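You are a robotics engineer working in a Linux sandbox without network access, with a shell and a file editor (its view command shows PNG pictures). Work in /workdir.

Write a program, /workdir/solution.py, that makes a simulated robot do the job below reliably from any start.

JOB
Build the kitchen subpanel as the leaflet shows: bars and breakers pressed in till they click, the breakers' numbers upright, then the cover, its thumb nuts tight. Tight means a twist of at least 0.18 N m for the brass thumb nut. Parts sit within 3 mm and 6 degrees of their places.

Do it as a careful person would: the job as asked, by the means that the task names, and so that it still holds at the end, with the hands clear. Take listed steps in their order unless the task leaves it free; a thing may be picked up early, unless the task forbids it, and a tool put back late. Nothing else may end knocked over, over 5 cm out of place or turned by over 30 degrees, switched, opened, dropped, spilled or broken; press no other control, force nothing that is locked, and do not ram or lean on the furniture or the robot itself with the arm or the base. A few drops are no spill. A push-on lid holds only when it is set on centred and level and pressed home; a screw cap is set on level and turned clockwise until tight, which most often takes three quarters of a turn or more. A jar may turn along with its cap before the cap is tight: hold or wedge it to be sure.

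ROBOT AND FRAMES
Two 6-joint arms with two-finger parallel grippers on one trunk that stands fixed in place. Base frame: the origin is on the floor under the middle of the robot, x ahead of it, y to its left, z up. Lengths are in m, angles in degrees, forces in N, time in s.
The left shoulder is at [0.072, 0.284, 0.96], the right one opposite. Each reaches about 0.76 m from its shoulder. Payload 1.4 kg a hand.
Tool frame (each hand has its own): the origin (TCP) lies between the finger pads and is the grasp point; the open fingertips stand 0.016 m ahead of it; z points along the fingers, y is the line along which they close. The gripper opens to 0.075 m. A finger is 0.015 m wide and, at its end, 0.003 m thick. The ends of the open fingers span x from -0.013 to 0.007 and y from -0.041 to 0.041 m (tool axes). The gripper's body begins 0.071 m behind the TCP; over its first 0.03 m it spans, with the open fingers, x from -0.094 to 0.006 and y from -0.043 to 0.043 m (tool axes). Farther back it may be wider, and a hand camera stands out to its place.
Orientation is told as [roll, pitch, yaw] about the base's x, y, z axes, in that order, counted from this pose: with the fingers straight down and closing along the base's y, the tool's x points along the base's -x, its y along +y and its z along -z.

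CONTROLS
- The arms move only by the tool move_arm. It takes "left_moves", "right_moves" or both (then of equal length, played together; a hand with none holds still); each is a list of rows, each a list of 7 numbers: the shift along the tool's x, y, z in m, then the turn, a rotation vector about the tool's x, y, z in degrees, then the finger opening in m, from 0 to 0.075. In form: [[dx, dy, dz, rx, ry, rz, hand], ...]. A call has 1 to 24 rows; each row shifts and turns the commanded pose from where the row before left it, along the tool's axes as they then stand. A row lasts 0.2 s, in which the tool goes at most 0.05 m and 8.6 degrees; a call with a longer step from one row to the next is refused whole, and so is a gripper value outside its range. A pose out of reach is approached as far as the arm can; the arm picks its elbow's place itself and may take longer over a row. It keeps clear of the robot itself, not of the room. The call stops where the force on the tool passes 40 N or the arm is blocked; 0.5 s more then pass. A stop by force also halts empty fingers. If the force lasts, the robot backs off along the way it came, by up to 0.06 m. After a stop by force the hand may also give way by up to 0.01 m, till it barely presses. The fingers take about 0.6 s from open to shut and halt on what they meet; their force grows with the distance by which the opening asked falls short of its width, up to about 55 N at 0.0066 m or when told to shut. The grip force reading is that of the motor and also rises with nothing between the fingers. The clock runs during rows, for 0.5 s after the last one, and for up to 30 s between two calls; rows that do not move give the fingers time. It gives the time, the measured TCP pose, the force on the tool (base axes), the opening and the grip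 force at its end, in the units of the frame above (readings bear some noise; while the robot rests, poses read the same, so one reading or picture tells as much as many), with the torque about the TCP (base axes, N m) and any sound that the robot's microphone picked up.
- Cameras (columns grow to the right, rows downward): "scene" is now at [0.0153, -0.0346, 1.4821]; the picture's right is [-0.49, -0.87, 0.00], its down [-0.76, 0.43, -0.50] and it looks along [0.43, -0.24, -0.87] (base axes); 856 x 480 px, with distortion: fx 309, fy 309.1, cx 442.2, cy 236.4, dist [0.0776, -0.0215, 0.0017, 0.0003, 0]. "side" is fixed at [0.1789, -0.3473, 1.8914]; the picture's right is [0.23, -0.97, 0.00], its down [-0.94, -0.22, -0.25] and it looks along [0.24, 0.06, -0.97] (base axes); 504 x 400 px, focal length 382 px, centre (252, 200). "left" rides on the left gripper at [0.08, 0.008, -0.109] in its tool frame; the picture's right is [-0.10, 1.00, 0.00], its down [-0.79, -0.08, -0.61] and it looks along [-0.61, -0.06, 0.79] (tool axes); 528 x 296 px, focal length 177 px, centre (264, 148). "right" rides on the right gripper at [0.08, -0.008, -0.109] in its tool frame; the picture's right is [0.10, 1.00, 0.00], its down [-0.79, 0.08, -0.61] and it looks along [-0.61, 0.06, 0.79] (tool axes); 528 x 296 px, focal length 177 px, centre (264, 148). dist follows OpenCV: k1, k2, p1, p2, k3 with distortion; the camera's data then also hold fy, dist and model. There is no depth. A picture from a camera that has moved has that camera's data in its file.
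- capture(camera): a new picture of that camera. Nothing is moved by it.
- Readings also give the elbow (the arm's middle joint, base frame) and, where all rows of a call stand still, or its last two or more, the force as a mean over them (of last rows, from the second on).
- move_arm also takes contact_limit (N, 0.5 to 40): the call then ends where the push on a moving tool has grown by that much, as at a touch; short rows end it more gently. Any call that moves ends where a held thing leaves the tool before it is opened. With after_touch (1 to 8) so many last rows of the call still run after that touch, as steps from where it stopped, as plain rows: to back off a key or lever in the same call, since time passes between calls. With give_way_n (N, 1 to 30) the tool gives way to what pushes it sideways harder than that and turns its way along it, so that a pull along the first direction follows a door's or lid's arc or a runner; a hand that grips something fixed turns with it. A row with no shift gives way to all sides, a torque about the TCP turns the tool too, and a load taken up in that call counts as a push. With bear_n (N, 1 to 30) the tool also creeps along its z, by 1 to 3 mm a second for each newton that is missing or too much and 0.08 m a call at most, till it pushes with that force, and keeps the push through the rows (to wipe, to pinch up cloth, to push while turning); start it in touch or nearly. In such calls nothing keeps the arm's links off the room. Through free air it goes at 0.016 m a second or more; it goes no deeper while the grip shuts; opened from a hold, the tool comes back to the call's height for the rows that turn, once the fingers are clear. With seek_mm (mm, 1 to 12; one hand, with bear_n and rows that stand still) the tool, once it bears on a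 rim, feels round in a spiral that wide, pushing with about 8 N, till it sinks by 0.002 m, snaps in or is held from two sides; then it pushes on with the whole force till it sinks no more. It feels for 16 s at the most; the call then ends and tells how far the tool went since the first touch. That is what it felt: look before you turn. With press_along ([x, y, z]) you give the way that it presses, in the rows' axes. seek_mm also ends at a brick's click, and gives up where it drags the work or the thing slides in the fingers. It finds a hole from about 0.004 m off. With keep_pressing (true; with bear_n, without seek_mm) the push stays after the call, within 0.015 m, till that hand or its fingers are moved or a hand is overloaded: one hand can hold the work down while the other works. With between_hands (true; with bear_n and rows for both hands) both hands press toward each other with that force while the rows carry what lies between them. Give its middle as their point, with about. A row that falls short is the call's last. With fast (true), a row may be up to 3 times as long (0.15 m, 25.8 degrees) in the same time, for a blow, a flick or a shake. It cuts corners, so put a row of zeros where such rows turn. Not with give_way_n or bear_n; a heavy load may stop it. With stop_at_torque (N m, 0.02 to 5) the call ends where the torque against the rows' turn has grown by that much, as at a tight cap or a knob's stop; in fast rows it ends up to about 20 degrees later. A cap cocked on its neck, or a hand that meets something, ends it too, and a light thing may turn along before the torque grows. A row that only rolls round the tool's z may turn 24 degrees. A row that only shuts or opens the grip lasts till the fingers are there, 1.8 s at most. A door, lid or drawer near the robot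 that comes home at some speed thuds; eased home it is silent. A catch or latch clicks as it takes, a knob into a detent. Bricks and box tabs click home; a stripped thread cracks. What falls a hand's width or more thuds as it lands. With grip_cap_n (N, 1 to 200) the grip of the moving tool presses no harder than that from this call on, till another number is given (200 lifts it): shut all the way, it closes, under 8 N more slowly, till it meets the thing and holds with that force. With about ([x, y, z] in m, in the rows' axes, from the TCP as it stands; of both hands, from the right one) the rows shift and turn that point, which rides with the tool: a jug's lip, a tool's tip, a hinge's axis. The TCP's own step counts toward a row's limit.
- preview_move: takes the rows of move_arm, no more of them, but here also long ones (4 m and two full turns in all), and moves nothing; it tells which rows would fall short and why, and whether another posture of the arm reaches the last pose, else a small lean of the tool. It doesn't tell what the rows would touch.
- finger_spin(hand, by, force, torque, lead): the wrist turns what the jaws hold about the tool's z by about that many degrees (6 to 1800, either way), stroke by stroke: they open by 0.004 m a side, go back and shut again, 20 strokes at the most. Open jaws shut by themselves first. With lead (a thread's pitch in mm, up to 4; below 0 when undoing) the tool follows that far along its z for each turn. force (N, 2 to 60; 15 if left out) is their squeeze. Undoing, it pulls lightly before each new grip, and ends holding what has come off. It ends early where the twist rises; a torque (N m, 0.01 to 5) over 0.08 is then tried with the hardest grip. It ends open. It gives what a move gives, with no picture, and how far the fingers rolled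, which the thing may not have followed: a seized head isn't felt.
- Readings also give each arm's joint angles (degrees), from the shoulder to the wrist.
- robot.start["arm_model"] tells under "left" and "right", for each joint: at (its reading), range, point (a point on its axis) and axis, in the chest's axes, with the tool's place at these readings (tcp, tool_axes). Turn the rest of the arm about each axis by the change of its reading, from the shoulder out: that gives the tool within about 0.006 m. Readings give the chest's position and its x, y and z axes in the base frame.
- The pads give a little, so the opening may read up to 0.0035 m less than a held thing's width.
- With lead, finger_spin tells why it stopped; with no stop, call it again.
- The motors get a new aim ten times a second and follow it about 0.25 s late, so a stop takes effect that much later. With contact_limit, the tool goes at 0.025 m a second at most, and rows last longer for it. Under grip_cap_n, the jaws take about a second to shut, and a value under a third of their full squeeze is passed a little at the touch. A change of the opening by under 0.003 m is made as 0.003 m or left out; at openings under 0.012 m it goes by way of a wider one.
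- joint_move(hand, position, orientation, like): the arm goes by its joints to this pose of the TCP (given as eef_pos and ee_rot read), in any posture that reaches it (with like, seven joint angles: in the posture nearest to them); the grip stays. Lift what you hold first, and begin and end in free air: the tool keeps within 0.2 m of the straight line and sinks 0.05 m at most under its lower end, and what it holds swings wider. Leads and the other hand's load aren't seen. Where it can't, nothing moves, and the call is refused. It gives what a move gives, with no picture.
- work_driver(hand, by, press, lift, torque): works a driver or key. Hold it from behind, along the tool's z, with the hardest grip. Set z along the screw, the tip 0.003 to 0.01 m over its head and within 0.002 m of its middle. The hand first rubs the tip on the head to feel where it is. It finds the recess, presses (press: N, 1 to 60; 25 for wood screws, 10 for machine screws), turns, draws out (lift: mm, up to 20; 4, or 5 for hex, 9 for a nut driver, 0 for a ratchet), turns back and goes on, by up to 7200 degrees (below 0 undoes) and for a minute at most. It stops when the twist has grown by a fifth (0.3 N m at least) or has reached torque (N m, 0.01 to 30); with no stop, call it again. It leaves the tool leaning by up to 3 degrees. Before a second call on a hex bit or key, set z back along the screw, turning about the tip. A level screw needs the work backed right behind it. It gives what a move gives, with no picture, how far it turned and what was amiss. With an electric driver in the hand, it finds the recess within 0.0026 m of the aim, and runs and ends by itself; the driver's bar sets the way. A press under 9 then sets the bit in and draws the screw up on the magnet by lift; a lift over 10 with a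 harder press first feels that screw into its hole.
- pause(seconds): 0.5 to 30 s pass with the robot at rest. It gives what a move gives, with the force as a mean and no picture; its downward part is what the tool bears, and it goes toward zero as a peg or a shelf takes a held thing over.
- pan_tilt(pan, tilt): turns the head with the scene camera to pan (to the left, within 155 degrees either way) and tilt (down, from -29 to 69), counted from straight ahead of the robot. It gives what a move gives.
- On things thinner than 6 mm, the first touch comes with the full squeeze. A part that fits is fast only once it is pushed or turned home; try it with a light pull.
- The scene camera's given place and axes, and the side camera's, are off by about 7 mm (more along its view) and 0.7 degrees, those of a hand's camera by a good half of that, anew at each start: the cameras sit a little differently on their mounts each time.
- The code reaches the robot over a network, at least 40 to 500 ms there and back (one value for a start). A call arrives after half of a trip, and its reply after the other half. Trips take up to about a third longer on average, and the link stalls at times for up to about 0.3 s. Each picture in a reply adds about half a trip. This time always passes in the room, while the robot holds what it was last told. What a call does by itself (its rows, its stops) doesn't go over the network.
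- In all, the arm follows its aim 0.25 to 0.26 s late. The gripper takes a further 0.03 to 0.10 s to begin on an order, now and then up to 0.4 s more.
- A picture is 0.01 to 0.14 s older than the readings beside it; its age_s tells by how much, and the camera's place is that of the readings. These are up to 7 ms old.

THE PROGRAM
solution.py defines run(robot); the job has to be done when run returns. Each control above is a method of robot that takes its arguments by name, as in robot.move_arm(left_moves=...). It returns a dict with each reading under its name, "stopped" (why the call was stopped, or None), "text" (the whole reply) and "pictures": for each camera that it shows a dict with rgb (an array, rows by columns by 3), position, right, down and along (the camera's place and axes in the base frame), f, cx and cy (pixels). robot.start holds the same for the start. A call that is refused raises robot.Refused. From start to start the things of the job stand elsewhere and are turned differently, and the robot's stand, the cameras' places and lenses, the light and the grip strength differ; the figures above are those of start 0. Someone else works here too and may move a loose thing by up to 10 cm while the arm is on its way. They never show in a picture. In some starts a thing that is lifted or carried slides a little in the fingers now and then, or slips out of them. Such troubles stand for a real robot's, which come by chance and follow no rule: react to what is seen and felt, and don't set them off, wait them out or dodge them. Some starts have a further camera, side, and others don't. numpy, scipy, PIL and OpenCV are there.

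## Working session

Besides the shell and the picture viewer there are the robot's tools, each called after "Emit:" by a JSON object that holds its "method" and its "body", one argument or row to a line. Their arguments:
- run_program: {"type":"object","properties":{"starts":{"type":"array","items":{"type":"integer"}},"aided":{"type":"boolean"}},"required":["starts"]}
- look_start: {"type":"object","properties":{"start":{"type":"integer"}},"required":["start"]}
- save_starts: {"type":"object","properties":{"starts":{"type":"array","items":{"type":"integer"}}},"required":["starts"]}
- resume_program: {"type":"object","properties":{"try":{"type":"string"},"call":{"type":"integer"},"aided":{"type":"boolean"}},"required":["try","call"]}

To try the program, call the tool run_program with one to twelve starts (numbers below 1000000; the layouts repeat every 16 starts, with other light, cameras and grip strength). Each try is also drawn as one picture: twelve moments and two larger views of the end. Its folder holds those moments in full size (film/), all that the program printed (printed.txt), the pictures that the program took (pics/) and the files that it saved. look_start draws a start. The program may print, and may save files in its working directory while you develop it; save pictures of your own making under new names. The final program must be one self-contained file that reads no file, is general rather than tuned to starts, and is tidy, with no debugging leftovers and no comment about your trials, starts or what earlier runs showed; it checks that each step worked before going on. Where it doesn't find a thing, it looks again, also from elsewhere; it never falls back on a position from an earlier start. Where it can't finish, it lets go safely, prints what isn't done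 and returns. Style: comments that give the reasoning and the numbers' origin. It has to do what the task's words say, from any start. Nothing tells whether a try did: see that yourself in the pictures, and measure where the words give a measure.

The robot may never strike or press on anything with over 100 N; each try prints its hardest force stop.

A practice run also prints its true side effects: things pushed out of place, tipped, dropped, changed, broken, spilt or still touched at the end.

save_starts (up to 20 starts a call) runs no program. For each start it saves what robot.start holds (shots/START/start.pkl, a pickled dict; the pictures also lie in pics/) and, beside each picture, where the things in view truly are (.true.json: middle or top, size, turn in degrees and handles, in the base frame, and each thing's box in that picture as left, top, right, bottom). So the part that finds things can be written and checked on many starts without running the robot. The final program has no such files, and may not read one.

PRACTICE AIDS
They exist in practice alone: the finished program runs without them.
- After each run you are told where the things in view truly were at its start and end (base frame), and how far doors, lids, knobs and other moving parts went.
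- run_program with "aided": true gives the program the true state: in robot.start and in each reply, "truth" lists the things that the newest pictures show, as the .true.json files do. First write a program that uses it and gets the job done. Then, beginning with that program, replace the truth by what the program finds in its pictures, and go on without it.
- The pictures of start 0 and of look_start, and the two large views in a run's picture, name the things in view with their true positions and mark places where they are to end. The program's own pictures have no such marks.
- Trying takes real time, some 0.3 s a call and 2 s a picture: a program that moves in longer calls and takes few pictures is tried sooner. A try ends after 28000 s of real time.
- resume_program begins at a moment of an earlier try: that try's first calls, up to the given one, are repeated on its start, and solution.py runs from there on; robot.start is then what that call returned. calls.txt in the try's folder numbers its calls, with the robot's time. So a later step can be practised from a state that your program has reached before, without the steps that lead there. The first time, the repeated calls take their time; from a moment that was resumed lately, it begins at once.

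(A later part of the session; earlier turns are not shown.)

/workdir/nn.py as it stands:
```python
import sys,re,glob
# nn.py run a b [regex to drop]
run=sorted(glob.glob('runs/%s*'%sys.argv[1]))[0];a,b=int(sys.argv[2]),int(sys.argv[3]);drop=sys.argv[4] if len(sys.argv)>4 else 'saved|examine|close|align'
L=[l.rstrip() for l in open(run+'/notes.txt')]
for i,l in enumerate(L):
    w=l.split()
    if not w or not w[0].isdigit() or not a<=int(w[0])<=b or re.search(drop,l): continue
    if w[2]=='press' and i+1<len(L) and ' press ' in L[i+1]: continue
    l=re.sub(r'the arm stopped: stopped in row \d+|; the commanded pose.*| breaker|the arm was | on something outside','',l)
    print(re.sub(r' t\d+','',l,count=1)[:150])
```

Emit:
{"method": "run_program", "body": {
  "starts": [112,114,115,116,119,120,121,122,123,124,125],
  "aided": true
}}

```text
start 112: the program ran to its end; ended at 1624 s after 974 calls; force stops 0; side effects: none; picture: runs/045_start112/film.png
truly, at the start (base frame, m): grey subpanel cover middle [0.526, 0.125, 0.74], turned 6.0 degrees; red breaker middle [0.5, -0.372, 0.764], turned 105.0 degrees; blue breaker middle [0.447, -0.464, 0.764], turned -73.0 degrees; white breaker middle [0.373, -0.651, 0.742], turned -12.0 degrees; wide green breaker middle [0.569, -0.47, 0.755], turned 85.0 degrees; red breaker middle [0.338, -0.259, 0.742], turned 161.0 degrees; red breaker middle [0.46, -0.553, 0.764], turned -22.0 degrees; blue breaker middle [0.377, -0.571, 0.764], turned -86.0 degrees; white breaker middle [0.697, -0.538, 0.742], turned -59.0 degrees; blue breaker middle [0.58, -0.593, 0.742], turned 129.0 degrees; short neutral bar middle [0.549, -0.029, 0.737], turned 3.0 degrees; short neutral bar middle [0.423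, -0.206, 0.742], turned -86.0 degrees; long brass ground bar middle [0.358, -0.111, 0.737], turned -171.0 degrees; brass thumb nut middle [0.416, -0.062, 0.738], turned -89.0 degrees; brass thumb nut middle [0.362, -0.027, 0.738], turned 17.0 degrees; brass thumb nut middle [0.693, -0.303, 0.738], turned -153.0 degrees
truly, at the end (base frame, m): grey subpanel cover middle [0.526, 0.125, 0.74], turned 6.0 degrees; red breaker middle [0.55, -0.213, 0.779], turned -90.0 degrees; blue breaker middle [0.55, -0.111, 0.779], turned -90.0 degrees; white breaker middle [0.55, -0.137, 0.779], turned -90.0 degrees; wide green breaker middle [0.55, -0.175, 0.779], turned -90.0 degrees; red breaker middle [0.55, -0.238, 0.779], turned -90.0 degrees; red breaker middle [0.55, -0.086, 0.779], turned -90.0 degrees; blue breaker middle [0.55, -0.264, 0.779], turned -90.0 degrees; white breaker middle [0.55, -0.289, 0.779], turned -90.0 degrees; blue breaker middle [0.55, -0.314, 0.779], turned -90.0 degrees; short neutral bar middle [0.549, -0.029, 0.737], turned 3.0 degrees; short neutral bar middle [0.482, -0.142, 0.766], turned 90.0 degrees; long brass ground bar middle [0.618, -0.2, 0.766], turned -90.0 degrees; brass thumb nut middle [0.416, -0.062, 0.738], turned -89.0 degrees; brass thumb nut middle [0.362, -0.027, 0.738], turned 17.0 degrees; brass thumb nut middle [0.549, -0.412, 0.738], turned -88.0 degrees
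312 t667 2 neutral bar FAILED
974 t1624 end 1 latched 11

start 114: the program ran to its end; ended at 3780 s after 1798 calls; force stops 0; side effects: cover nut is still touched; picture: runs/045_start114/film.png
truly, at the start (base frame, m): grey subpanel cover middle [0.529, 0.315, 0.74], turned 11.0 degrees; red breaker middle [0.688, -0.309, 0.742], turned 147.0 degrees; blue breaker middle [0.639, -0.459, 0.742], turned -14.0 degrees; white breaker middle [0.475, -0.263, 0.742], turned -18.0 degrees; wide green breaker middle [0.509, -0.374, 0.755], turned -156.0 degrees; red breaker middle [0.403, -0.205, 0.742], turned -18.0 degrees; red breaker middle [0.664, -0.192, 0.742], turned 117.0 degrees; blue breaker middle [0.574, -0.239, 0.742], turned -176.0 degrees; white breaker middle [0.347, -0.299, 0.742], turned -69.0 degrees; blue breaker middle [0.394, -0.469, 0.742], turned 84.0 degrees; short neutral bar middle [0.423, 0.13, 0.742], turned -95.0 degrees; short neutral bar middle [0.4, 0.034, 0.742], turned -55.0 degrees; long brass ground bar middle [0.403, -0.091, 0.742], turned -93.0 degrees; brass thumb nut middle [0.36, 0.139, 0.738], turned 156.0 degrees; brass thumb nut middle [0.351, -0.052, 0.738], turned -157.0 degrees; brass thumb nut middle [0.331, 0.082, 0.738], turned 110.0 degrees
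truly, at the end (base frame, m): grey subpanel cover middle [0.55, -0.001, 0.802], turned -90.0 degrees; red breaker middle [0.55, -0.013, 0.779], turned -90.0 degrees; blue breaker middle [0.55, -0.064, 0.779], turned -90.0 degrees; white breaker middle [0.55, 0.063, 0.779], turned -90.0 degrees; wide green breaker middle [0.55, 0.025, 0.779], turned -90.0 degrees; red breaker middle [0.55, 0.114, 0.779], turned -90.0 degrees; red breaker middle [0.55, -0.038, 0.779], turned -90.0 degrees; blue breaker middle [0.55, -0.115, 0.779], turned -90.0 degrees; white breaker middle [0.55, -0.089, 0.779], turned -90.0 degrees; blue breaker middle [0.55, 0.089, 0.779], turned -90.0 degrees; short neutral bar middle [0.482, -0.058, 0.766], turned 90.0 degrees; short neutral bar middle [0.482, 0.058, 0.766], turned -90.0 degrees; long brass ground bar middle [0.618, 0.0, 0.766], turned -90.0 degrees; brass thumb nut middle [0.468, 0.132, 0.801], turned 82.0 degrees; brass thumb nut middle [0.632, 0.132, 0.801], turned 146.0 degrees; brass thumb nut middle [0.468, -0.132, 0.803], turned -157.0 degrees
1798 t3780 TIME

start 115: the program ran to its end; ended at 3691 s after 1819 calls; force stops 0; side effects: cover nut is still touched; picture: runs/045_start115/film.png
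truly, at the start (base frame, m): grey subpanel cover middle [0.455, 0.233, 0.74], turned 178.0 degrees; red breaker middle [0.576, -0.412, 0.764], turned -93.0 degrees; blue breaker middle [0.622, -0.527, 0.742], turned 156.0 degrees; white breaker middle [0.363, -0.487, 0.742], turned 93.0 degrees; wide green breaker middle [0.575, -0.33, 0.755], turned 82.0 degrees; red breaker middle [0.35, -0.355, 0.742], turned 126.0 degrees; red breaker middle [0.685, -0.408, 0.742], turned -18.0 degrees; blue breaker middle [0.439, -0.473, 0.742], turned -177.0 degrees; white breaker middle [0.465, -0.359, 0.742], turned -41.0 degrees; blue breaker middle [0.497, -0.531, 0.742], turned -87.0 degrees; short neutral bar middle [0.735, -0.094, 0.737], turned 103.0 degrees; short neutral bar middle [0.381, 0.004, 0.737], turned 43.0 degrees; long brass ground bar middle [0.383, -0.25, 0.737], turned 26.0 degrees; brass thumb nut middle [0.567, 0.094, 0.738], turned -10.0 degrees; brass thumb nut middle [0.423, 0.096, 0.738], turned -92.0 degrees; brass thumb nut middle [0.395, -0.169, 0.738], turned 64.0 degrees
truly, at the end (base frame, m): grey subpanel cover middle [0.551, -0.101, 0.802], turned -90.0 degrees; red breaker middle [0.55, 0.014, 0.779], turned -90.0 degrees; blue breaker middle [0.55, -0.214, 0.779], turned -90.0 degrees; white breaker middle [0.55, -0.189, 0.779], turned -89.0 degrees; wide green breaker middle [0.55, -0.075, 0.778], turned -90.0 degrees; red breaker middle [0.55, -0.113, 0.779], turned -90.0 degrees; red breaker middle [0.55, -0.138, 0.779], turned -90.0 degrees; blue breaker middle [0.55, -0.163, 0.779], turned -89.0 degrees; white breaker middle [0.55, -0.037, 0.779], turned -90.0 degrees; blue breaker middle [0.55, -0.011, 0.779], turned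 -90.0 degrees; short neutral bar middle [0.482, -0.158, 0.766], turned -90.0 degrees; long brass ground bar middle [0.618, -0.1, 0.766], turned 90.0 degrees; brass thumb nut middle [0.567, 0.094, 0.738], turned -10.0 degrees; brass thumb nut middle [0.632, 0.032, 0.802], turned -118.0 degrees; brass thumb nut middle [0.632, -0.232, 0.805], turned 104.0 degrees; brass thumb nut middle [0.475, -0.296, 0.738], turned -178.0 degrees
1819 t3691 TIME

start 116: the program ran to its end; ended at 3125 s after 1720 calls; force stops 1, the hardest at 40 N; side effects: none; picture: runs/045_start116/film.png
truly, at the start (base frame, m): grey subpanel cover middle [0.575, 0.229, 0.74], turned 4.0 degrees; red breaker middle [0.368, -0.461, 0.742], turned -160.0 degrees; blue breaker middle [0.498, -0.346, 0.742], turned 163.0 degrees; white breaker middle [0.474, -0.269, 0.764], turned -87.0 degrees; wide green breaker middle [0.708, -0.257, 0.755], turned 78.0 degrees; red breaker middle [0.565, -0.455, 0.742], turned 6.0 degrees; red breaker middle [0.449, -0.464, 0.742], turned 5.0 degrees; blue breaker middle [0.584, -0.254, 0.742], turned 20.0 degrees; white breaker middle [0.367, -0.34, 0.742], turned -155.0 degrees; blue breaker middle [0.631, -0.366, 0.764], turned -84.0 degrees; short neutral bar middle [0.422, 0.063, 0.742], turned -98.0 degrees; short neutral bar middle [0.414, -0.046, 0.737], turned 44.0 degrees; long brass ground bar middle [0.411, -0.177, 0.737], turned 127.0 degrees; brass thumb nut middle [0.349, 0.048, 0.738], turned -163.0 degrees; brass thumb nut middle [0.346, -0.007, 0.738], turned 164.0 degrees; brass thumb nut middle [0.345, -0.093, 0.738], turned -44.0 degrees
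truly, at the end (base frame, m): grey subpanel cover middle [0.551, -0.051, 0.802], turned -90.0 degrees; red breaker middle [0.55, -0.063, 0.779], turned -89.0 degrees; blue breaker middle [0.55, -0.164, 0.779], turned -90.0 degrees; white breaker middle [0.55, -0.139, 0.779], turned -90.0 degrees; wide green breaker middle [0.55, -0.025, 0.779], turned -89.0 degrees; red breaker middle [0.55, -0.088, 0.779], turned -89.0 degrees; red breaker middle [0.55, 0.064, 0.779], turned -90.0 degrees; blue breaker middle [0.55, -0.113, 0.779], turned -90.0 degrees; white breaker middle [0.55, 0.014, 0.779], turned -90.0 degrees; blue breaker middle [0.55, 0.039, 0.779], turned -90.0 degrees; short neutral bar middle [0.482, 0.008, 0.766], turned -90.0 degrees; short neutral bar middle [0.482, -0.108, 0.766], turned 90.0 degrees; long brass ground bar middle [0.618, -0.05, 0.766], turned -90.0 degrees; brass thumb nut middle [0.632, 0.082, 0.801], turned 140.0 degrees; brass thumb nut middle [0.632, -0.182, 0.801], turned -82.0 degrees; brass thumb nut middle [0.468, 0.082, 0.801], turned 172.0 degrees
1720 t3125 end 0 latched 12

start 119: the program ran to its end; ended at 2214 s after 1024 calls; force stops 2, the hardest at 40 N; side effects: red breaker on the floor; picture: runs/045_start119/film.png
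truly, at the start (base frame, m): grey subpanel cover middle [0.472, 0.41, 0.74], turned -2.0 degrees; red breaker middle [0.489, -0.331, 0.764], turned -1.0 degrees; blue breaker middle [0.354, -0.328, 0.742], turned -25.0 degrees; white breaker middle [0.695, -0.29, 0.742], turned -68.0 degrees; wide green breaker middle [0.568, -0.1, 0.764], turned -100.0 degrees; red breaker middle [0.441, -0.33, 0.742], turned 136.0 degrees; red breaker middle [0.478, -0.166, 0.764], turned -83.0 degrees; blue breaker middle [0.427, -0.23, 0.742], turned -94.0 degrees; white breaker middle [0.584, -0.327, 0.742], turned 85.0 degrees; blue breaker middle [0.687, -0.177, 0.742], turned 79.0 degrees; short neutral bar middle [0.425, 0.093, 0.737], turned -92.0 degrees; short neutral bar middle [0.697, -0.081, 0.737], turned 8.0 degrees; long brass ground bar middle [0.446, -0.092, 0.737], turned 167.0 degrees; brass thumb nut middle [0.343, 0.008, 0.738], turned -58.0 degrees; brass thumb nut middle [0.366, 0.081, 0.738], turned -78.0 degrees; brass thumb nut middle [0.341, -0.173, 0.738], turned 22.0 degrees
truly, at the end (base frame, m): grey subpanel cover middle [0.472, 0.411, 0.74], turned -2.0 degrees; red breaker middle [-0.487, -1.058, 0.012], turned 117.0 degrees; blue breaker middle [0.353, -0.328, 0.742], turned -23.0 degrees; white breaker middle [0.695, -0.352, 0.742], turned -67.0 degrees; wide green breaker middle [0.55, 0.125, 0.779], turned -90.0 degrees; red breaker middle [0.44, -0.33, 0.742], turned 113.0 degrees; red breaker middle [0.362, -0.456, 0.742], turned -60.0 degrees; blue breaker middle [0.434, -0.196, 0.768], turned 121.0 degrees; white breaker middle [0.584, -0.331, 0.742], turned 87.0 degrees; blue breaker middle [0.725, -0.241, 0.742], turned 81.0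 degrees; short neutral bar middle [0.482, 0.158, 0.766], turned 90.0 degrees; short neutral bar middle [0.482, 0.042, 0.766], turned -90.0 degrees; long brass ground bar middle [0.612, 0.099, 0.767], turned 90.0 degrees; brass thumb nut middle [0.343, 0.008, 0.738], turned -58.0 degrees; brass thumb nut middle [0.366, 0.081, 0.738], turned -78.0 degrees; brass thumb nut middle [0.341, -0.173, 0.738], turned 22.0 degrees
417 t929 0 ground bar FAILED
1023 t2196 4 red breaker FAILED
1024 t2214 end 2 latched 3

start 120: the program ran to its end; ended at 3310 s after 2354 calls; force stops 0; side effects: green breaker is still touched; picture: runs/045_start120/film.png
truly, at the start (base frame, m): grey subpanel cover middle [0.586, 0.248, 0.74], turned 12.0 degrees; red breaker middle [0.75, -0.429, 0.742], turned -86.0 degrees; blue breaker middle [0.532, -0.474, 0.742], turned 1.0 degrees; white breaker middle [0.466, -0.152, 0.742], turned -167.0 degrees; wide green breaker middle [0.748, -0.295, 0.755], turned -81.0 degrees; red breaker middle [0.388, -0.239, 0.742], turned -38.0 degrees; red breaker middle [0.633, -0.399, 0.742], turned 112.0 degrees; blue breaker middle [0.423, -0.492, 0.742], turned 144.0 degrees; white breaker middle [0.52, -0.271, 0.742], turned -64.0 degrees; blue breaker middle [0.637, -0.279, 0.742], turned -59.0 degrees; short neutral bar middle [0.411, -0.053, 0.737], turned 85.0 degrees; short neutral bar middle [0.757, -0.113, 0.737], turned -71.0 degrees; long brass ground bar middle [0.413, 0.053, 0.737], turned -102.0 degrees; brass thumb nut middle [0.401, -0.174, 0.738], turned -22.0 degrees; brass thumb nut middle [0.38, 0.192, 0.738], turned 88.0 degrees; brass thumb nut middle [0.479, -0.022, 0.738], turned -47.0 degrees
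truly, at the end (base frame, m): grey subpanel cover middle [0.586, 0.248, 0.74], turned 12.0 degrees; red breaker middle [0.75, -0.429, 0.742], turned -86.0 degrees; blue breaker middle [0.532, -0.474, 0.742], turned 1.0 degrees; white breaker middle [0.466, -0.154, 0.742], turned -166.0 degrees; wide green breaker middle [0.611, -0.019, 0.8], turned -90.0 degrees; red breaker middle [0.388, -0.239, 0.742], turned -38.0 degrees; red breaker middle [0.623, -0.4, 0.742], turned 111.0 degrees; blue breaker middle [0.423, -0.492, 0.742], turned 144.0 degrees; white breaker middle [0.52, -0.271, 0.742], turned -64.0 degrees; blue breaker middle [0.637, -0.279, 0.742], turned -59.0 degrees; short neutral bar middle [0.532, 0.008, 0.766], turned -90.0 degrees; short neutral bar middle [0.532, -0.108, 0.766], turned 90.0 degrees; long brass ground bar middle [0.644, -0.057, 0.759], turned -90.0 degrees; brass thumb nut middle [0.401, -0.174, 0.738], turned -22.0 degrees; brass thumb nut middle [0.38, 0.192, 0.738], turned 88.0 degrees; brass thumb nut middle [0.479, -0.022, 0.738], turned -47.0 degrees
309 t684 0 ground bar FAILED
2354 t3310 TIME

start 121: the program ran to its end; ended at 3697 s after 2061 calls; force stops 0; side effects: green breaker is still touched; picture: runs/045_start121/film.png
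truly, at the start (base frame, m): grey subpanel cover middle [0.558, 0.541, 0.74], turned -18.0 degrees; red breaker middle [0.625, 0.012, 0.742], turned -97.0 degrees; blue breaker middle [0.462, -0.088, 0.742], turned 91.0 degrees; white breaker middle [0.635, -0.092, 0.742], turned 14.0 degrees; wide green breaker middle [0.497, 0.003, 0.755], turned 87.0 degrees; red breaker middle [0.325, -0.185, 0.742], turned -81.0 degrees; red breaker middle [0.4, 0.03, 0.742], turned -3.0 degrees; blue breaker middle [0.274, 0.075, 0.742], turned -174.0 degrees; white breaker middle [0.309, -0.031, 0.742], turned 0.0 degrees; blue breaker middle [0.56, -0.227, 0.742], turned 117.0 degrees; short neutral bar middle [0.341, 0.391, 0.737], turned -58.0 degrees; short neutral bar middle [0.632, 0.201, 0.737], turned 105.0 degrees; long brass ground bar middle [0.365, 0.276, 0.737], turned 66.0 degrees; brass thumb nut middle [0.287, 0.468, 0.738], turned -24.0 degrees; brass thumb nut middle [0.279, 0.23, 0.738], turned 172.0 degrees; brass thumb nut middle [0.502, 0.078, 0.738], turned -81.0 degrees
truly, at the end (base frame, m): grey subpanel cover middle [0.558, 0.541, 0.74], turned -18.0 degrees; red breaker middle [0.319, 0.608, 0.742], turned -33.0 degrees; blue breaker middle [0.462, -0.088, 0.742], turned 91.0 degrees; white breaker middle [0.572, -0.129, 0.742], turned 14.0 degrees; wide green breaker middle [0.334, -0.307, 0.788], turned -180.0 degrees; red breaker middle [0.325, -0.185, 0.742], turned -81.0 degrees; red breaker middle [0.4, 0.03, 0.742], turned -3.0 degrees; blue breaker middle [0.274, 0.075, 0.742], turned -174.0 degrees; white breaker middle [0.309, -0.031, 0.742], turned 0.0 degrees; blue breaker middle [0.56, -0.227, 0.742], turned 117.0 degrees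; short neutral bar middle [0.432, 0.308, 0.766], turned -90.0 degrees; short neutral bar middle [0.631, 0.2, 0.737], turned 102.0 degrees; long brass ground bar middle [0.568, 0.25, 0.766], turned -90.0 degrees; brass thumb nut middle [0.287, 0.468, 0.738], turned -24.0 degrees; brass thumb nut middle [0.279, 0.23, 0.738], turned 172.0 degrees; brass thumb nut middle [0.502, 0.078, 0.738], turned -81.0 degrees
1235 t2262 2 neutral bar FAILED
2061 t3696 TIME

start 122: the program ran to its end; ended at 3375 s after 1847 calls; force stops 0; side effects: none; picture: runs/045_start122/film.png
truly, at the start (base frame, m): grey subpanel cover middle [0.596, 0.221, 0.74], turned -6.0 degrees; red breaker middle [0.662, -0.5, 0.742], turned 170.0 degrees; blue breaker middle [0.5, -0.38, 0.742], turned -66.0 degrees; white breaker middle [0.519, -0.305, 0.742], turned -137.0 degrees; wide green breaker middle [0.72, -0.348, 0.755], turned -140.0 degrees; red breaker middle [0.391, -0.552, 0.742], turned 116.0 degrees; red breaker middle [0.715, -0.217, 0.742], turned 148.0 degrees; blue breaker middle [0.365, -0.275, 0.742], turned 143.0 degrees; white breaker middle [0.387, -0.438, 0.742], turned -29.0 degrees; blue breaker middle [0.511, -0.494, 0.742], turned 139.0 degrees; short neutral bar middle [0.414, 0.046, 0.742], turned -81.0 degrees; short neutral bar middle [0.403, -0.072, 0.737], turned -132.0 degrees; long brass ground bar middle [0.414, -0.174, 0.742], turned -91.0 degrees; brass thumb nut middle [0.365, 0.001, 0.738], turned 33.0 degrees; brass thumb nut middle [0.336, -0.057, 0.738], turned -85.0 degrees; brass thumb nut middle [0.32, -0.104, 0.738], turned -147.0 degrees
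truly, at the end (base frame, m): grey subpanel cover middle [0.551, -0.102, 0.802], turned -90.0 degrees; red breaker middle [0.55, -0.138, 0.779], turned -90.0 degrees; blue breaker middle [0.55, -0.164, 0.779], turned -90.0 degrees; white breaker middle [0.55, -0.189, 0.779], turned -91.0 degrees; wide green breaker middle [0.55, -0.075, 0.779], turned -89.0 degrees; red breaker middle [0.55, 0.014, 0.779], turned -90.0 degrees; red breaker middle [0.55, -0.113, 0.779], turned -90.0 degrees; blue breaker middle [0.55, -0.011, 0.779], turned -91.0 degrees; white breaker middle [0.55, -0.037, 0.779], turned -90.0 degrees; blue breaker middle [0.55, -0.215, 0.779], turned -91.0 degrees; short neutral bar middle [0.482, -0.042, 0.766], turned -90.0 degrees; short neutral bar middle [0.482, -0.158, 0.766], turned -90.0 degrees; long brass ground bar middle [0.618, -0.1, 0.766], turned -90.0 degrees; brass thumb nut middle [0.468, 0.032, 0.801], turned -114.0 degrees; brass thumb nut middle [0.632, -0.232, 0.801], turned -123.0 degrees; brass thumb nut middle [0.632, 0.032, 0.801], turned -113.0 degrees
1847 t3375 end 0 latched 12

start 123: the program ran to its end; ended at 3485 s after 1971 calls; force stops 1, the hardest at 40 N; side effects: cover nut is still touched; picture: runs/045_start123/film.png
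truly, at the start (base frame, m): grey subpanel cover middle [0.53, 0.295, 0.74], turned 18.0 degrees; red breaker middle [0.693, -0.343, 0.764], turned -113.0 degrees; blue breaker middle [0.49, -0.294, 0.742], turned 171.0 degrees; white breaker middle [0.498, -0.216, 0.764], turned -79.0 degrees; wide green breaker middle [0.599, -0.216, 0.764], turned -85.0 degrees; red breaker middle [0.5, -0.401, 0.742], turned -92.0 degrees; red breaker middle [0.611, -0.441, 0.742], turned -77.0 degrees; blue breaker middle [0.378, -0.408, 0.742], turned -156.0 degrees; white breaker middle [0.413, -0.105, 0.742], turned -178.0 degrees; blue breaker middle [0.598, -0.309, 0.764], turned -113.0 degrees; short neutral bar middle [0.326, 0.037, 0.737], turned 116.0 degrees; short neutral bar middle [0.378, 0.106, 0.737], turned 169.0 degrees; long brass ground bar middle [0.72, -0.131, 0.737], turned 119.0 degrees; brass thumb nut middle [0.411, -0.201, 0.738], turned -40.0 degrees; brass thumb nut middle [0.34, -0.029, 0.738], turned 93.0 degrees; brass thumb nut middle [0.395, -0.26, 0.738], turned -48.0 degrees
truly, at the end (base frame, m): grey subpanel cover middle [0.551, -0.001, 0.802], turned -90.0 degrees; red breaker middle [0.55, -0.038, 0.779], turned -90.0 degrees; blue breaker middle [0.55, -0.115, 0.779], turned -90.0 degrees; white breaker middle [0.55, -0.089, 0.779], turned -90.0 degrees; wide green breaker middle [0.55, 0.025, 0.779], turned -90.0 degrees; red breaker middle [0.55, 0.114, 0.779], turned -90.0 degrees; red breaker middle [0.55, -0.013, 0.779], turned -90.0 degrees; blue breaker middle [0.55, -0.064, 0.779], turned -90.0 degrees; white breaker middle [0.55, 0.063, 0.779], turned -90.0 degrees; blue breaker middle [0.55, 0.089, 0.779], turned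 -90.0 degrees; short neutral bar middle [0.482, -0.058, 0.766], turned -90.0 degrees; short neutral bar middle [0.482, 0.058, 0.766], turned 90.0 degrees; long brass ground bar middle [0.618, 0.0, 0.766], turned -90.0 degrees; brass thumb nut middle [0.632, -0.132, 0.801], turned 23.0 degrees; brass thumb nut middle [0.468, 0.132, 0.801], turned -177.0 degrees; brass thumb nut middle [0.468, -0.132, 0.802], turned -105.0 degrees
1971 t3485 TIME

start 124: the program ran to its end; ended at 2855 s after 1515 calls; force stops 0; side effects: cover nut is still touched; picture: runs/045_start124/film.png
truly, at the start (base frame, m): grey subpanel cover middle [0.493, 0.314, 0.74], turned 1.0 degrees; red breaker middle [0.501, -0.294, 0.742], turned -111.0 degrees; blue breaker middle [0.383, -0.263, 0.764], turned -91.0 degrees; white breaker middle [0.489, -0.21, 0.742], turned -164.0 degrees; wide green breaker middle [0.685, -0.214, 0.755], turned 123.0 degrees; red breaker middle [0.38, -0.22, 0.764], turned -92.0 degrees; red breaker middle [0.311, -0.377, 0.742], turned -176.0 degrees; blue breaker middle [0.486, -0.414, 0.742], turned 26.0 degrees; white breaker middle [0.632, -0.44, 0.742], turned -54.0 degrees; blue breaker middle [0.384, -0.339, 0.742], turned -24.0 degrees; short neutral bar middle [0.391, 0.161, 0.737], turned 167.0 degrees; short neutral bar middle [0.412, -0.004, 0.742], turned -108.0 degrees; long brass ground bar middle [0.345, -0.021, 0.737], turned 64.0 degrees; brass thumb nut middle [0.364, 0.065, 0.738], turned -123.0 degrees; brass thumb nut middle [0.335, -0.168, 0.738], turned 171.0 degrees; brass thumb nut middle [0.318, 0.141, 0.738], turned 97.0 degrees
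truly, at the end (base frame, m): grey subpanel cover middle [0.551, -0.001, 0.802], turned -90.0 degrees; red breaker middle [0.55, -0.038, 0.779], turned -90.0 degrees; blue breaker middle [0.55, -0.064, 0.779], turned -90.0 degrees; white breaker middle [0.55, -0.089, 0.779], turned -90.0 degrees; wide green breaker middle [0.55, 0.025, 0.779], turned -90.0 degrees; red breaker middle [0.55, 0.114, 0.779], turned -91.0 degrees; red breaker middle [0.55, -0.013, 0.779], turned -90.0 degrees; blue breaker middle [0.55, 0.089, 0.779], turned -91.0 degrees; white breaker middle [0.55, 0.063, 0.779], turned -91.0 degrees; blue breaker middle [0.55, -0.115, 0.779], turned -90.0 degrees; short neutral bar middle [0.482, 0.058, 0.766], turned -91.0 degrees; long brass ground bar middle [0.618, 0.0, 0.766], turned 90.0 degrees; brass thumb nut middle [0.637, 0.132, 0.837], turned 106.0 degrees; brass thumb nut middle [0.335, -0.168, 0.738], turned 171.0 degrees; brass thumb nut middle [0.318, 0.141, 0.738], turned 97.0 degrees; brass thumb nut middle [0.383, -0.144, 0.738], turned -161.0 degrees
1466 t2840 13 thumb nut FAILED
1466 t2840 y(moves[k:k + 24], float).tolist()}, **options))
              ~~~~~~~~~~~~~~~~~~~^^^^^^^^^^^^^^^^^^^^^^^^^^^^^^^^^^^^^^^^^^^^^^^^^^^^^^^^^^^^^^^^^^^^^^^^^^^^^^^^
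  File "/workdir/src/arm.py", line 33, in call
    reply = getattr(self.robot, control)(**arguments)
  File "/workdir/src/tap.py", line 12, in call
    r=getattr(s.r,name)(**kw);s.n+=1
           ~~~~~~~~~~~~^^
Refused: row 1 steps farther than a row can; nothing moved

start 125: the program ran to its end; ended at 3724 s after 1871 calls; force stops 0; side effects: none; picture: runs/045_start125/film.png
truly, at the start (base frame, m): grey subpanel cover middle [0.488, 0.414, 0.74], turned 6.0 degrees; red breaker middle [0.477, -0.294, 0.742], turned 65.0 degrees; blue breaker middle [0.358, -0.35, 0.742], turned -119.0 degrees; white breaker middle [0.652, -0.321, 0.742], turned 159.0 degrees; wide green breaker middle [0.69, -0.078, 0.755], turned -129.0 degrees; red breaker middle [0.509, -0.105, 0.742], turned -142.0 degrees; red breaker middle [0.484, -0.213, 0.742], turned -120.0 degrees; blue breaker middle [0.375, -0.252, 0.742], turned -135.0 degrees; white breaker middle [0.377, -0.13, 0.742], turned -138.0 degrees; blue breaker middle [0.671, -0.201, 0.742], turned -5.0 degrees; short neutral bar middle [0.396, 0.014, 0.737], turned 53.0 degrees; short neutral bar middle [0.424, 0.104, 0.742], turned -91.0 degrees; long brass ground bar middle [0.331, 0.079, 0.742], turned -92.0 degrees; brass thumb nut middle [0.427, 0.201, 0.738], turned 56.0 degrees; brass thumb nut middle [0.334, 0.197, 0.738], turned 6.0 degrees; brass thumb nut middle [0.375, 0.097, 0.738], turned 81.0 degrees
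truly, at the end (base frame, m): grey subpanel cover middle [0.551, 0.099, 0.802], turned -90.0 degrees; red breaker middle [0.55, 0.087, 0.779], turned -90.0 degrees; blue breaker middle [0.55, -0.015, 0.779], turned -90.0 degrees; white breaker middle [0.55, 0.011, 0.779], turned -90.0 degrees; wide green breaker middle [0.55, 0.125, 0.779], turned -90.0 degrees; red breaker middle [0.55, 0.214, 0.779], turned -90.0 degrees; red breaker middle [0.55, 0.062, 0.779], turned -90.0 degrees; blue breaker middle [0.55, 0.036, 0.779], turned -90.0 degrees; white breaker middle [0.55, 0.163, 0.779], turned -90.0 degrees; blue breaker middle [0.55, 0.189, 0.779], turned -90.0 degrees; short neutral bar middle [0.482, 0.042, 0.766], turned -90.0 degrees; short neutral bar middle [0.482, 0.158, 0.766], turned 91.0 degrees; long brass ground bar middle [0.618, 0.1, 0.766], turned 90.0 degrees; brass thumb nut middle [0.468, -0.032, 0.807], turned 179.0 degrees; brass thumb nut middle [0.632, -0.032, 0.801], turned 2.0 degrees; brass thumb nut middle [0.632, 0.232, 0.801], turned 83.0 degrees
1871 t3724 TIME
```

```bash
cd /workdir && python nn.py 045_start112 100 315 'saved|travel|^\d+ (watch|close|carry)' | cut -c1-200 | head -100
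```

```text
104 find thumb nut True 4 [148 -175 0 0 0 63]
104 raking thumb nut [0 22 61 147 172 178 185] [-0.92 -0.40] ['green']
104 pull green 2.2 0 0
104 drag green 0.3 right [551 -456] [120 0]
108 examine green [1.10 1.10 1.10 1.10] [0.69 0.69 0.70 0.69] [5102] 0 True [1 0 5 0 1 -0] lead 0.10
108 close  0 0.00 [0.0 0.0 0.0] [0.4 0.5 -0.6]
116 examine green [1.18 1.17] [0.60 0.58] [5280] 0 True [-7 0 7 -0 13 -0] lead 0.11
116 next thumb nut 8.4 inf
116 raking thumb nut [0 20 58 141 163 184 192] [-0.97 -0.23] []
116 plan ground bar E[373 -116]-rz50/52-E
119 examine ground bar [0.93 0.96 0.88 0.55] [0.91 0.56 0.32 0.51] [2725] 0 True [1 0 -0 0 0 0] lead 0.25
119 close located 1110 0.60 [0.1 -0.2 -2.3] [-0.1 -0.1 -0.1]
123 gripped [-0.8 -0.2 0.7 0.1 -0.0 -0.1] w 23.4 of 24.0, open 44 [0 0 36]
124 rake over 11.5 [148 -175] [-175 -42]
126 watch [-2.7 4.5 44.7 0.5 2.3 -0.3] held 0.68 [0.3 -0.3 0.2 -0.0 -0.5 -0.1]  52 0.90 T[1.6 -1.9 4.7]
126 rake down 11.4 [148 -175] [-175 -42]
128 watch [-0.3 3.3 22.8 0.2 0.4 0.1] held 0.76 [0.3 -0.2 0.2 -0.0 -0.5 -0.1]  124 0.66 T[-2.8 -0.7 -4.2]
132 rake down [0.8 0.3 2.0 0.7 -0.4 -0.3]
133 raked [5.7 1.7 2.7 0.2 -1.4 0.3]
134 raked [5.9 2.9 2.3 0.5 -1.6 0.4]
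135 raked [7.6 3.2 2.1 0.4 -1.7 0.4]
136 raked [7.8 2.3 2.0 0.2 -1.9 0.5]
137 raked [7.7 2.3 1.6 0.4 -1.9 0.3]
138 raked [9.3 2.5 1.9 0.4 -2.0 0.3]
141 watch [6.7 2.4 24.6 1.4 -5.1 1.0] held 0.87 [-0.1 -0.2 -0.0 -0.1 2.7 -0.2]  1327 0.58 T[0.2 -0.0 -1.0]
141 carry to 0 0.0
143 watch [3.8 -5.7 28.1 -1.1 -0.9 -0.5] held 0.92 [-0.1 -0.3 -0.1 -0.1 2.8 -0.1]  1092 0.63 T[0.5 -0.5 -0.8]
148 down [1.3 1.4 0.4 0.6 -0.3 0.0] [1.1 1.2 0.2 0.5 -0.3 -0.0] [1.6 1.3 0.6 0.6 -0.3 -0.2]
157 find thumb nut True 4 [-0 -212 0 0 0 1]
157 next ground bar 4.3 0.0
157 plan ground bar E[375 -116]-rx70/25-U
160 examine ground bar [1.66] [0.87] [1662] 0 True [-2 0 -1 0 0 0] lead 0.25
160 close located 571 0.55 [0.9 -1.9 1.4] [-0.1 -0.0 -0.0]
164 gripped [2.0 -1.2 1.7 0.3 0.3 -0.4] w 13.5 of 14.0, open 34 [0 0 40]
165 carry to 9 2.0
167 watch [1.7 -6.0 19.6 -0.3 -1.2 -0.8] held 0.71 [-0.2 -0.1 -0.1 0.2 -0.8 -0.4]  1326 0.70 T[0.1 -0.1 0.0]
169 watch [-0.4 1.0 -1.9 0.8 0.6 0.3] held 0.66 [-0.0 0.0 -0.0 0.2 -1.7 -0.4]  1292 0.69 T[-0.2 0.1 0.4]
176 worked [4.1 -1.9 3.4 2.8]
177 watch [0.7 1.6 2.6 1.3 0.3 0.4] held 0.69 [-0.1 0.1 -0.4 0.1 -1.2 -0.1]  1231 0.69 T[-0.1 -0.3 0.9]
179 fingertip cost 5.4 [-2 0 24] 5
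182 seated [1.8 -0.1 1.0 0.2 -2.9 0.7] [1.57 1.28 1.20] [0.81 0.70 0.71] True right lean 30 T[-1.2 0.1 -0.0]
188 landed [1.8 -0.3 0.3 -0.5 -0.6 0.3]
189 press 9.5 [-0 0 -25] [-0.4 -0.1] [10 13 7 8 13] None snap
191 next neutral bar 3.9 0.8
191 plan neutral bar U[428 -195]-ry40/40-U-rx0/0-U
194 examine neutral bar [0.02 -0.78 0.17] [0.87 0.45 0.45] [2123] 0 True [1 -0 0 0 0 -0] lead 0.25
194 close located 813 0.68 [0.1 0.6 0.8] [0.1 -1.2 -0.2]
198 gripped [-2.8 0.1 1.2 -0.1 -0.4 -0.0] w 69.0 of 70.0, open 75 [-15 -1 18]
199 carry to 0 0.0
201 watch [0.3 -0.7 30.4 -0.0 -1.0 -0.4] held 0.90 [0.2 -0.0 -0.2 -0.1 1.6 0.1]  496 0.69 T[0.3 0.2 -0.4]
206 down [2.4 -0.9 0.5 0.1 -0.4 0.1] [2.1 -1.1 0.3 0.0 -0.6 0.0] [2.5 -1.4 0.6 0.0 -0.8 -0.2]
208 next neutral bar 1.5 0.0
208 plan neutral bar U[409 -323]-rx0/0-U
211 examine neutral bar [1.66 0.41 0.46 0.45] [0.87 0.37 0.35 0.30] [983] 0 True [1 1 0 0 0 0] lead 0.25
211 close located 1038 0.74 [0.6 -0.3 -1.7] [-0.0 0.0 -0.0]
216 gripped [-0.6 -0.2 -0.1 -0.0 -0.1 0.0] w 12.9 of 14.0, open 34 [0 0 20]
217 carry to 1 0.0
220 watch [8.5 0.8 23.4 2.0 -2.3 -0.4] held 0.70 [-0.1 0.0 0.1 0.0 0.7 -0.1]  1434 0.66 T[-0.0 -0.4 0.7]
222 watch [-0.4 -0.3 -0.7 0.5 -0.1 0.2] held 0.74 [-0.1 -0.0 0.1 0.0 0.6 -0.2]  1355 0.65 T[-0.2 -0.8 0.6]
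229 worked [2.9 -1.9 2.9 1.7]
230 watch [0.0 0.6 1.1 -0.1 0.2 0.4] held 0.73 [-0.1 0.0 0.1 0.0 0.7 -0.1]  1309 0.64 T[-0.0 -0.6 0.9]
232 fingertip cost 3.8 [-2 0 24] -10
235 seated [1.4 0.0 0.8 -0.9 -2.0 -0.0] [0.70 0.50 0.53] [0.83 0.68 0.69] True right lean 18 T[-1.0 -0.2 0.2]
239 landed [-0.2 -1.8 0.5 -0.8 -0.5 -0.2]
242 press 24.0 [2 1 -25] [-0.5 0.2] [24 24 24 24 24] None snap
244 NO MOVE neutral bar 1
261 find neutral bar True 4 [-2 183 7 71 -68 71]
261 NO MOVE neutral bar 1
278 find neutral bar True 4 [-2 183 7 67 71 -67]
278 NO MOVE neutral bar 1
295 find neutral bar True 4 [-2 183 7 67 71 -67]
295 NO MOVE neutral bar 1
312 find neutral bar True 4 [-2 183 7 67 71 -67]
312 2 neutral bar FAILED
312 next green 5.9 0.2
312 plan green S[696 -463]-rz60/30-E-ry40/50-U-ry20/20-U
315 examine green [0.92 0.90] [0.56 0.45] [4736] 0 True [-5 0 -2 -0 1 -0] lead 0.22
315 close  145 0.80 [0.5 -0.6 -0.9] [-0.0 -1.0 0.8]
```

```bash
cd /workdir && for r in runs/045*; do echo $r $(grep saved $r/notes.txt | tail -1 | cut -d' ' -f1,2,5-); done; cat ev.py
```

```text
runs/045_start112 974 t1624 cpu 277 rss 311
runs/045_start114 1798 t3780 cpu 348 rss 299
runs/045_start115 1819 t3691 cpu 392 rss 324
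runs/045_start116 1720 t3125 cpu 338 rss 306
runs/045_start119 1024 t2214 cpu 545 rss 466
runs/045_start120 2354 t3310 cpu 642 rss 335
runs/045_start121 2061 t3696 cpu 793 rss 437
runs/045_start122 1847 t3375 cpu 392 rss 302
runs/045_start123 1971 t3485 cpu 433 rss 299
runs/045_start124 1466 t2840 cpu 473 rss 358
runs/045_start125 1871 t3724 cpu 399 rss 296
import sys,re,glob
# ev.py RUNPREFIX [a b]: compact stream of events
a,b=(int(sys.argv[2]),int(sys.argv[3])) if len(sys.argv)>3 else (0,99999)
for run in sorted(glob.glob('runs/%s*'%sys.argv[1])):
    out=[];L=[l.rstrip() for l in open(run+'/notes.txt')];downs=0
    for i,l in enumerate(L):
        w=l.split()
        if len(w)<3 or not w[0].isdigit():
            out.append(('',l[-80:]));continue
        if not a<=int(w[0])<=b: continue
        k=w[2];s=None
        if k=='plan': s='%s%s'%(w[3][:2].upper(),re.sub(r'\[.*\]','',' '.join(w[4:]).split(' ',1)[1] if w[3]!='cover' else ' '.join(w[4:])).replace('-',''))
        elif k=='press' and not (i+1<len(L) and ' press ' in L[i+1]): s='P%.0f%s'%(float(w[3]),'*' if 'snap' in l else '')
        elif k=='SETBACK': s='!'+' '.join(w[4 if w[3]=='cover' else 5:])[:32].replace('the ','')
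        elif k=='NOT': s='NOTFAST'
        elif k=='NO': s='NOMOVE'
        elif k=='rake' and w[3]=='over': s='rake'+''.join(w[5:])
        elif k in('hidden','CRASH','MEND','drag','replan','blocked','strayed','end','turned','cover'): s=k+(' '.join(w[3:5]) if k=='turned' else '')
        elif 'FAILED' in l: s='FAILED'
        elif k=='watch' and 'slid' in l: s='s'
        elif k=='down': s='d'
        if s: out.append((w[0],s))
    t=[];prev=None;c=0
    for n,s in out+[('',None)]:
        if s==prev: c+=1;continue
        if prev: t.append(('' if len(prev)<3 or prev[0]=='P' else pn+':')+prev+('x%d'%c if c>1 else ''))
        prev,pn,c=s,n,1
    print(run[5:],' '.join(t),'\n')
```

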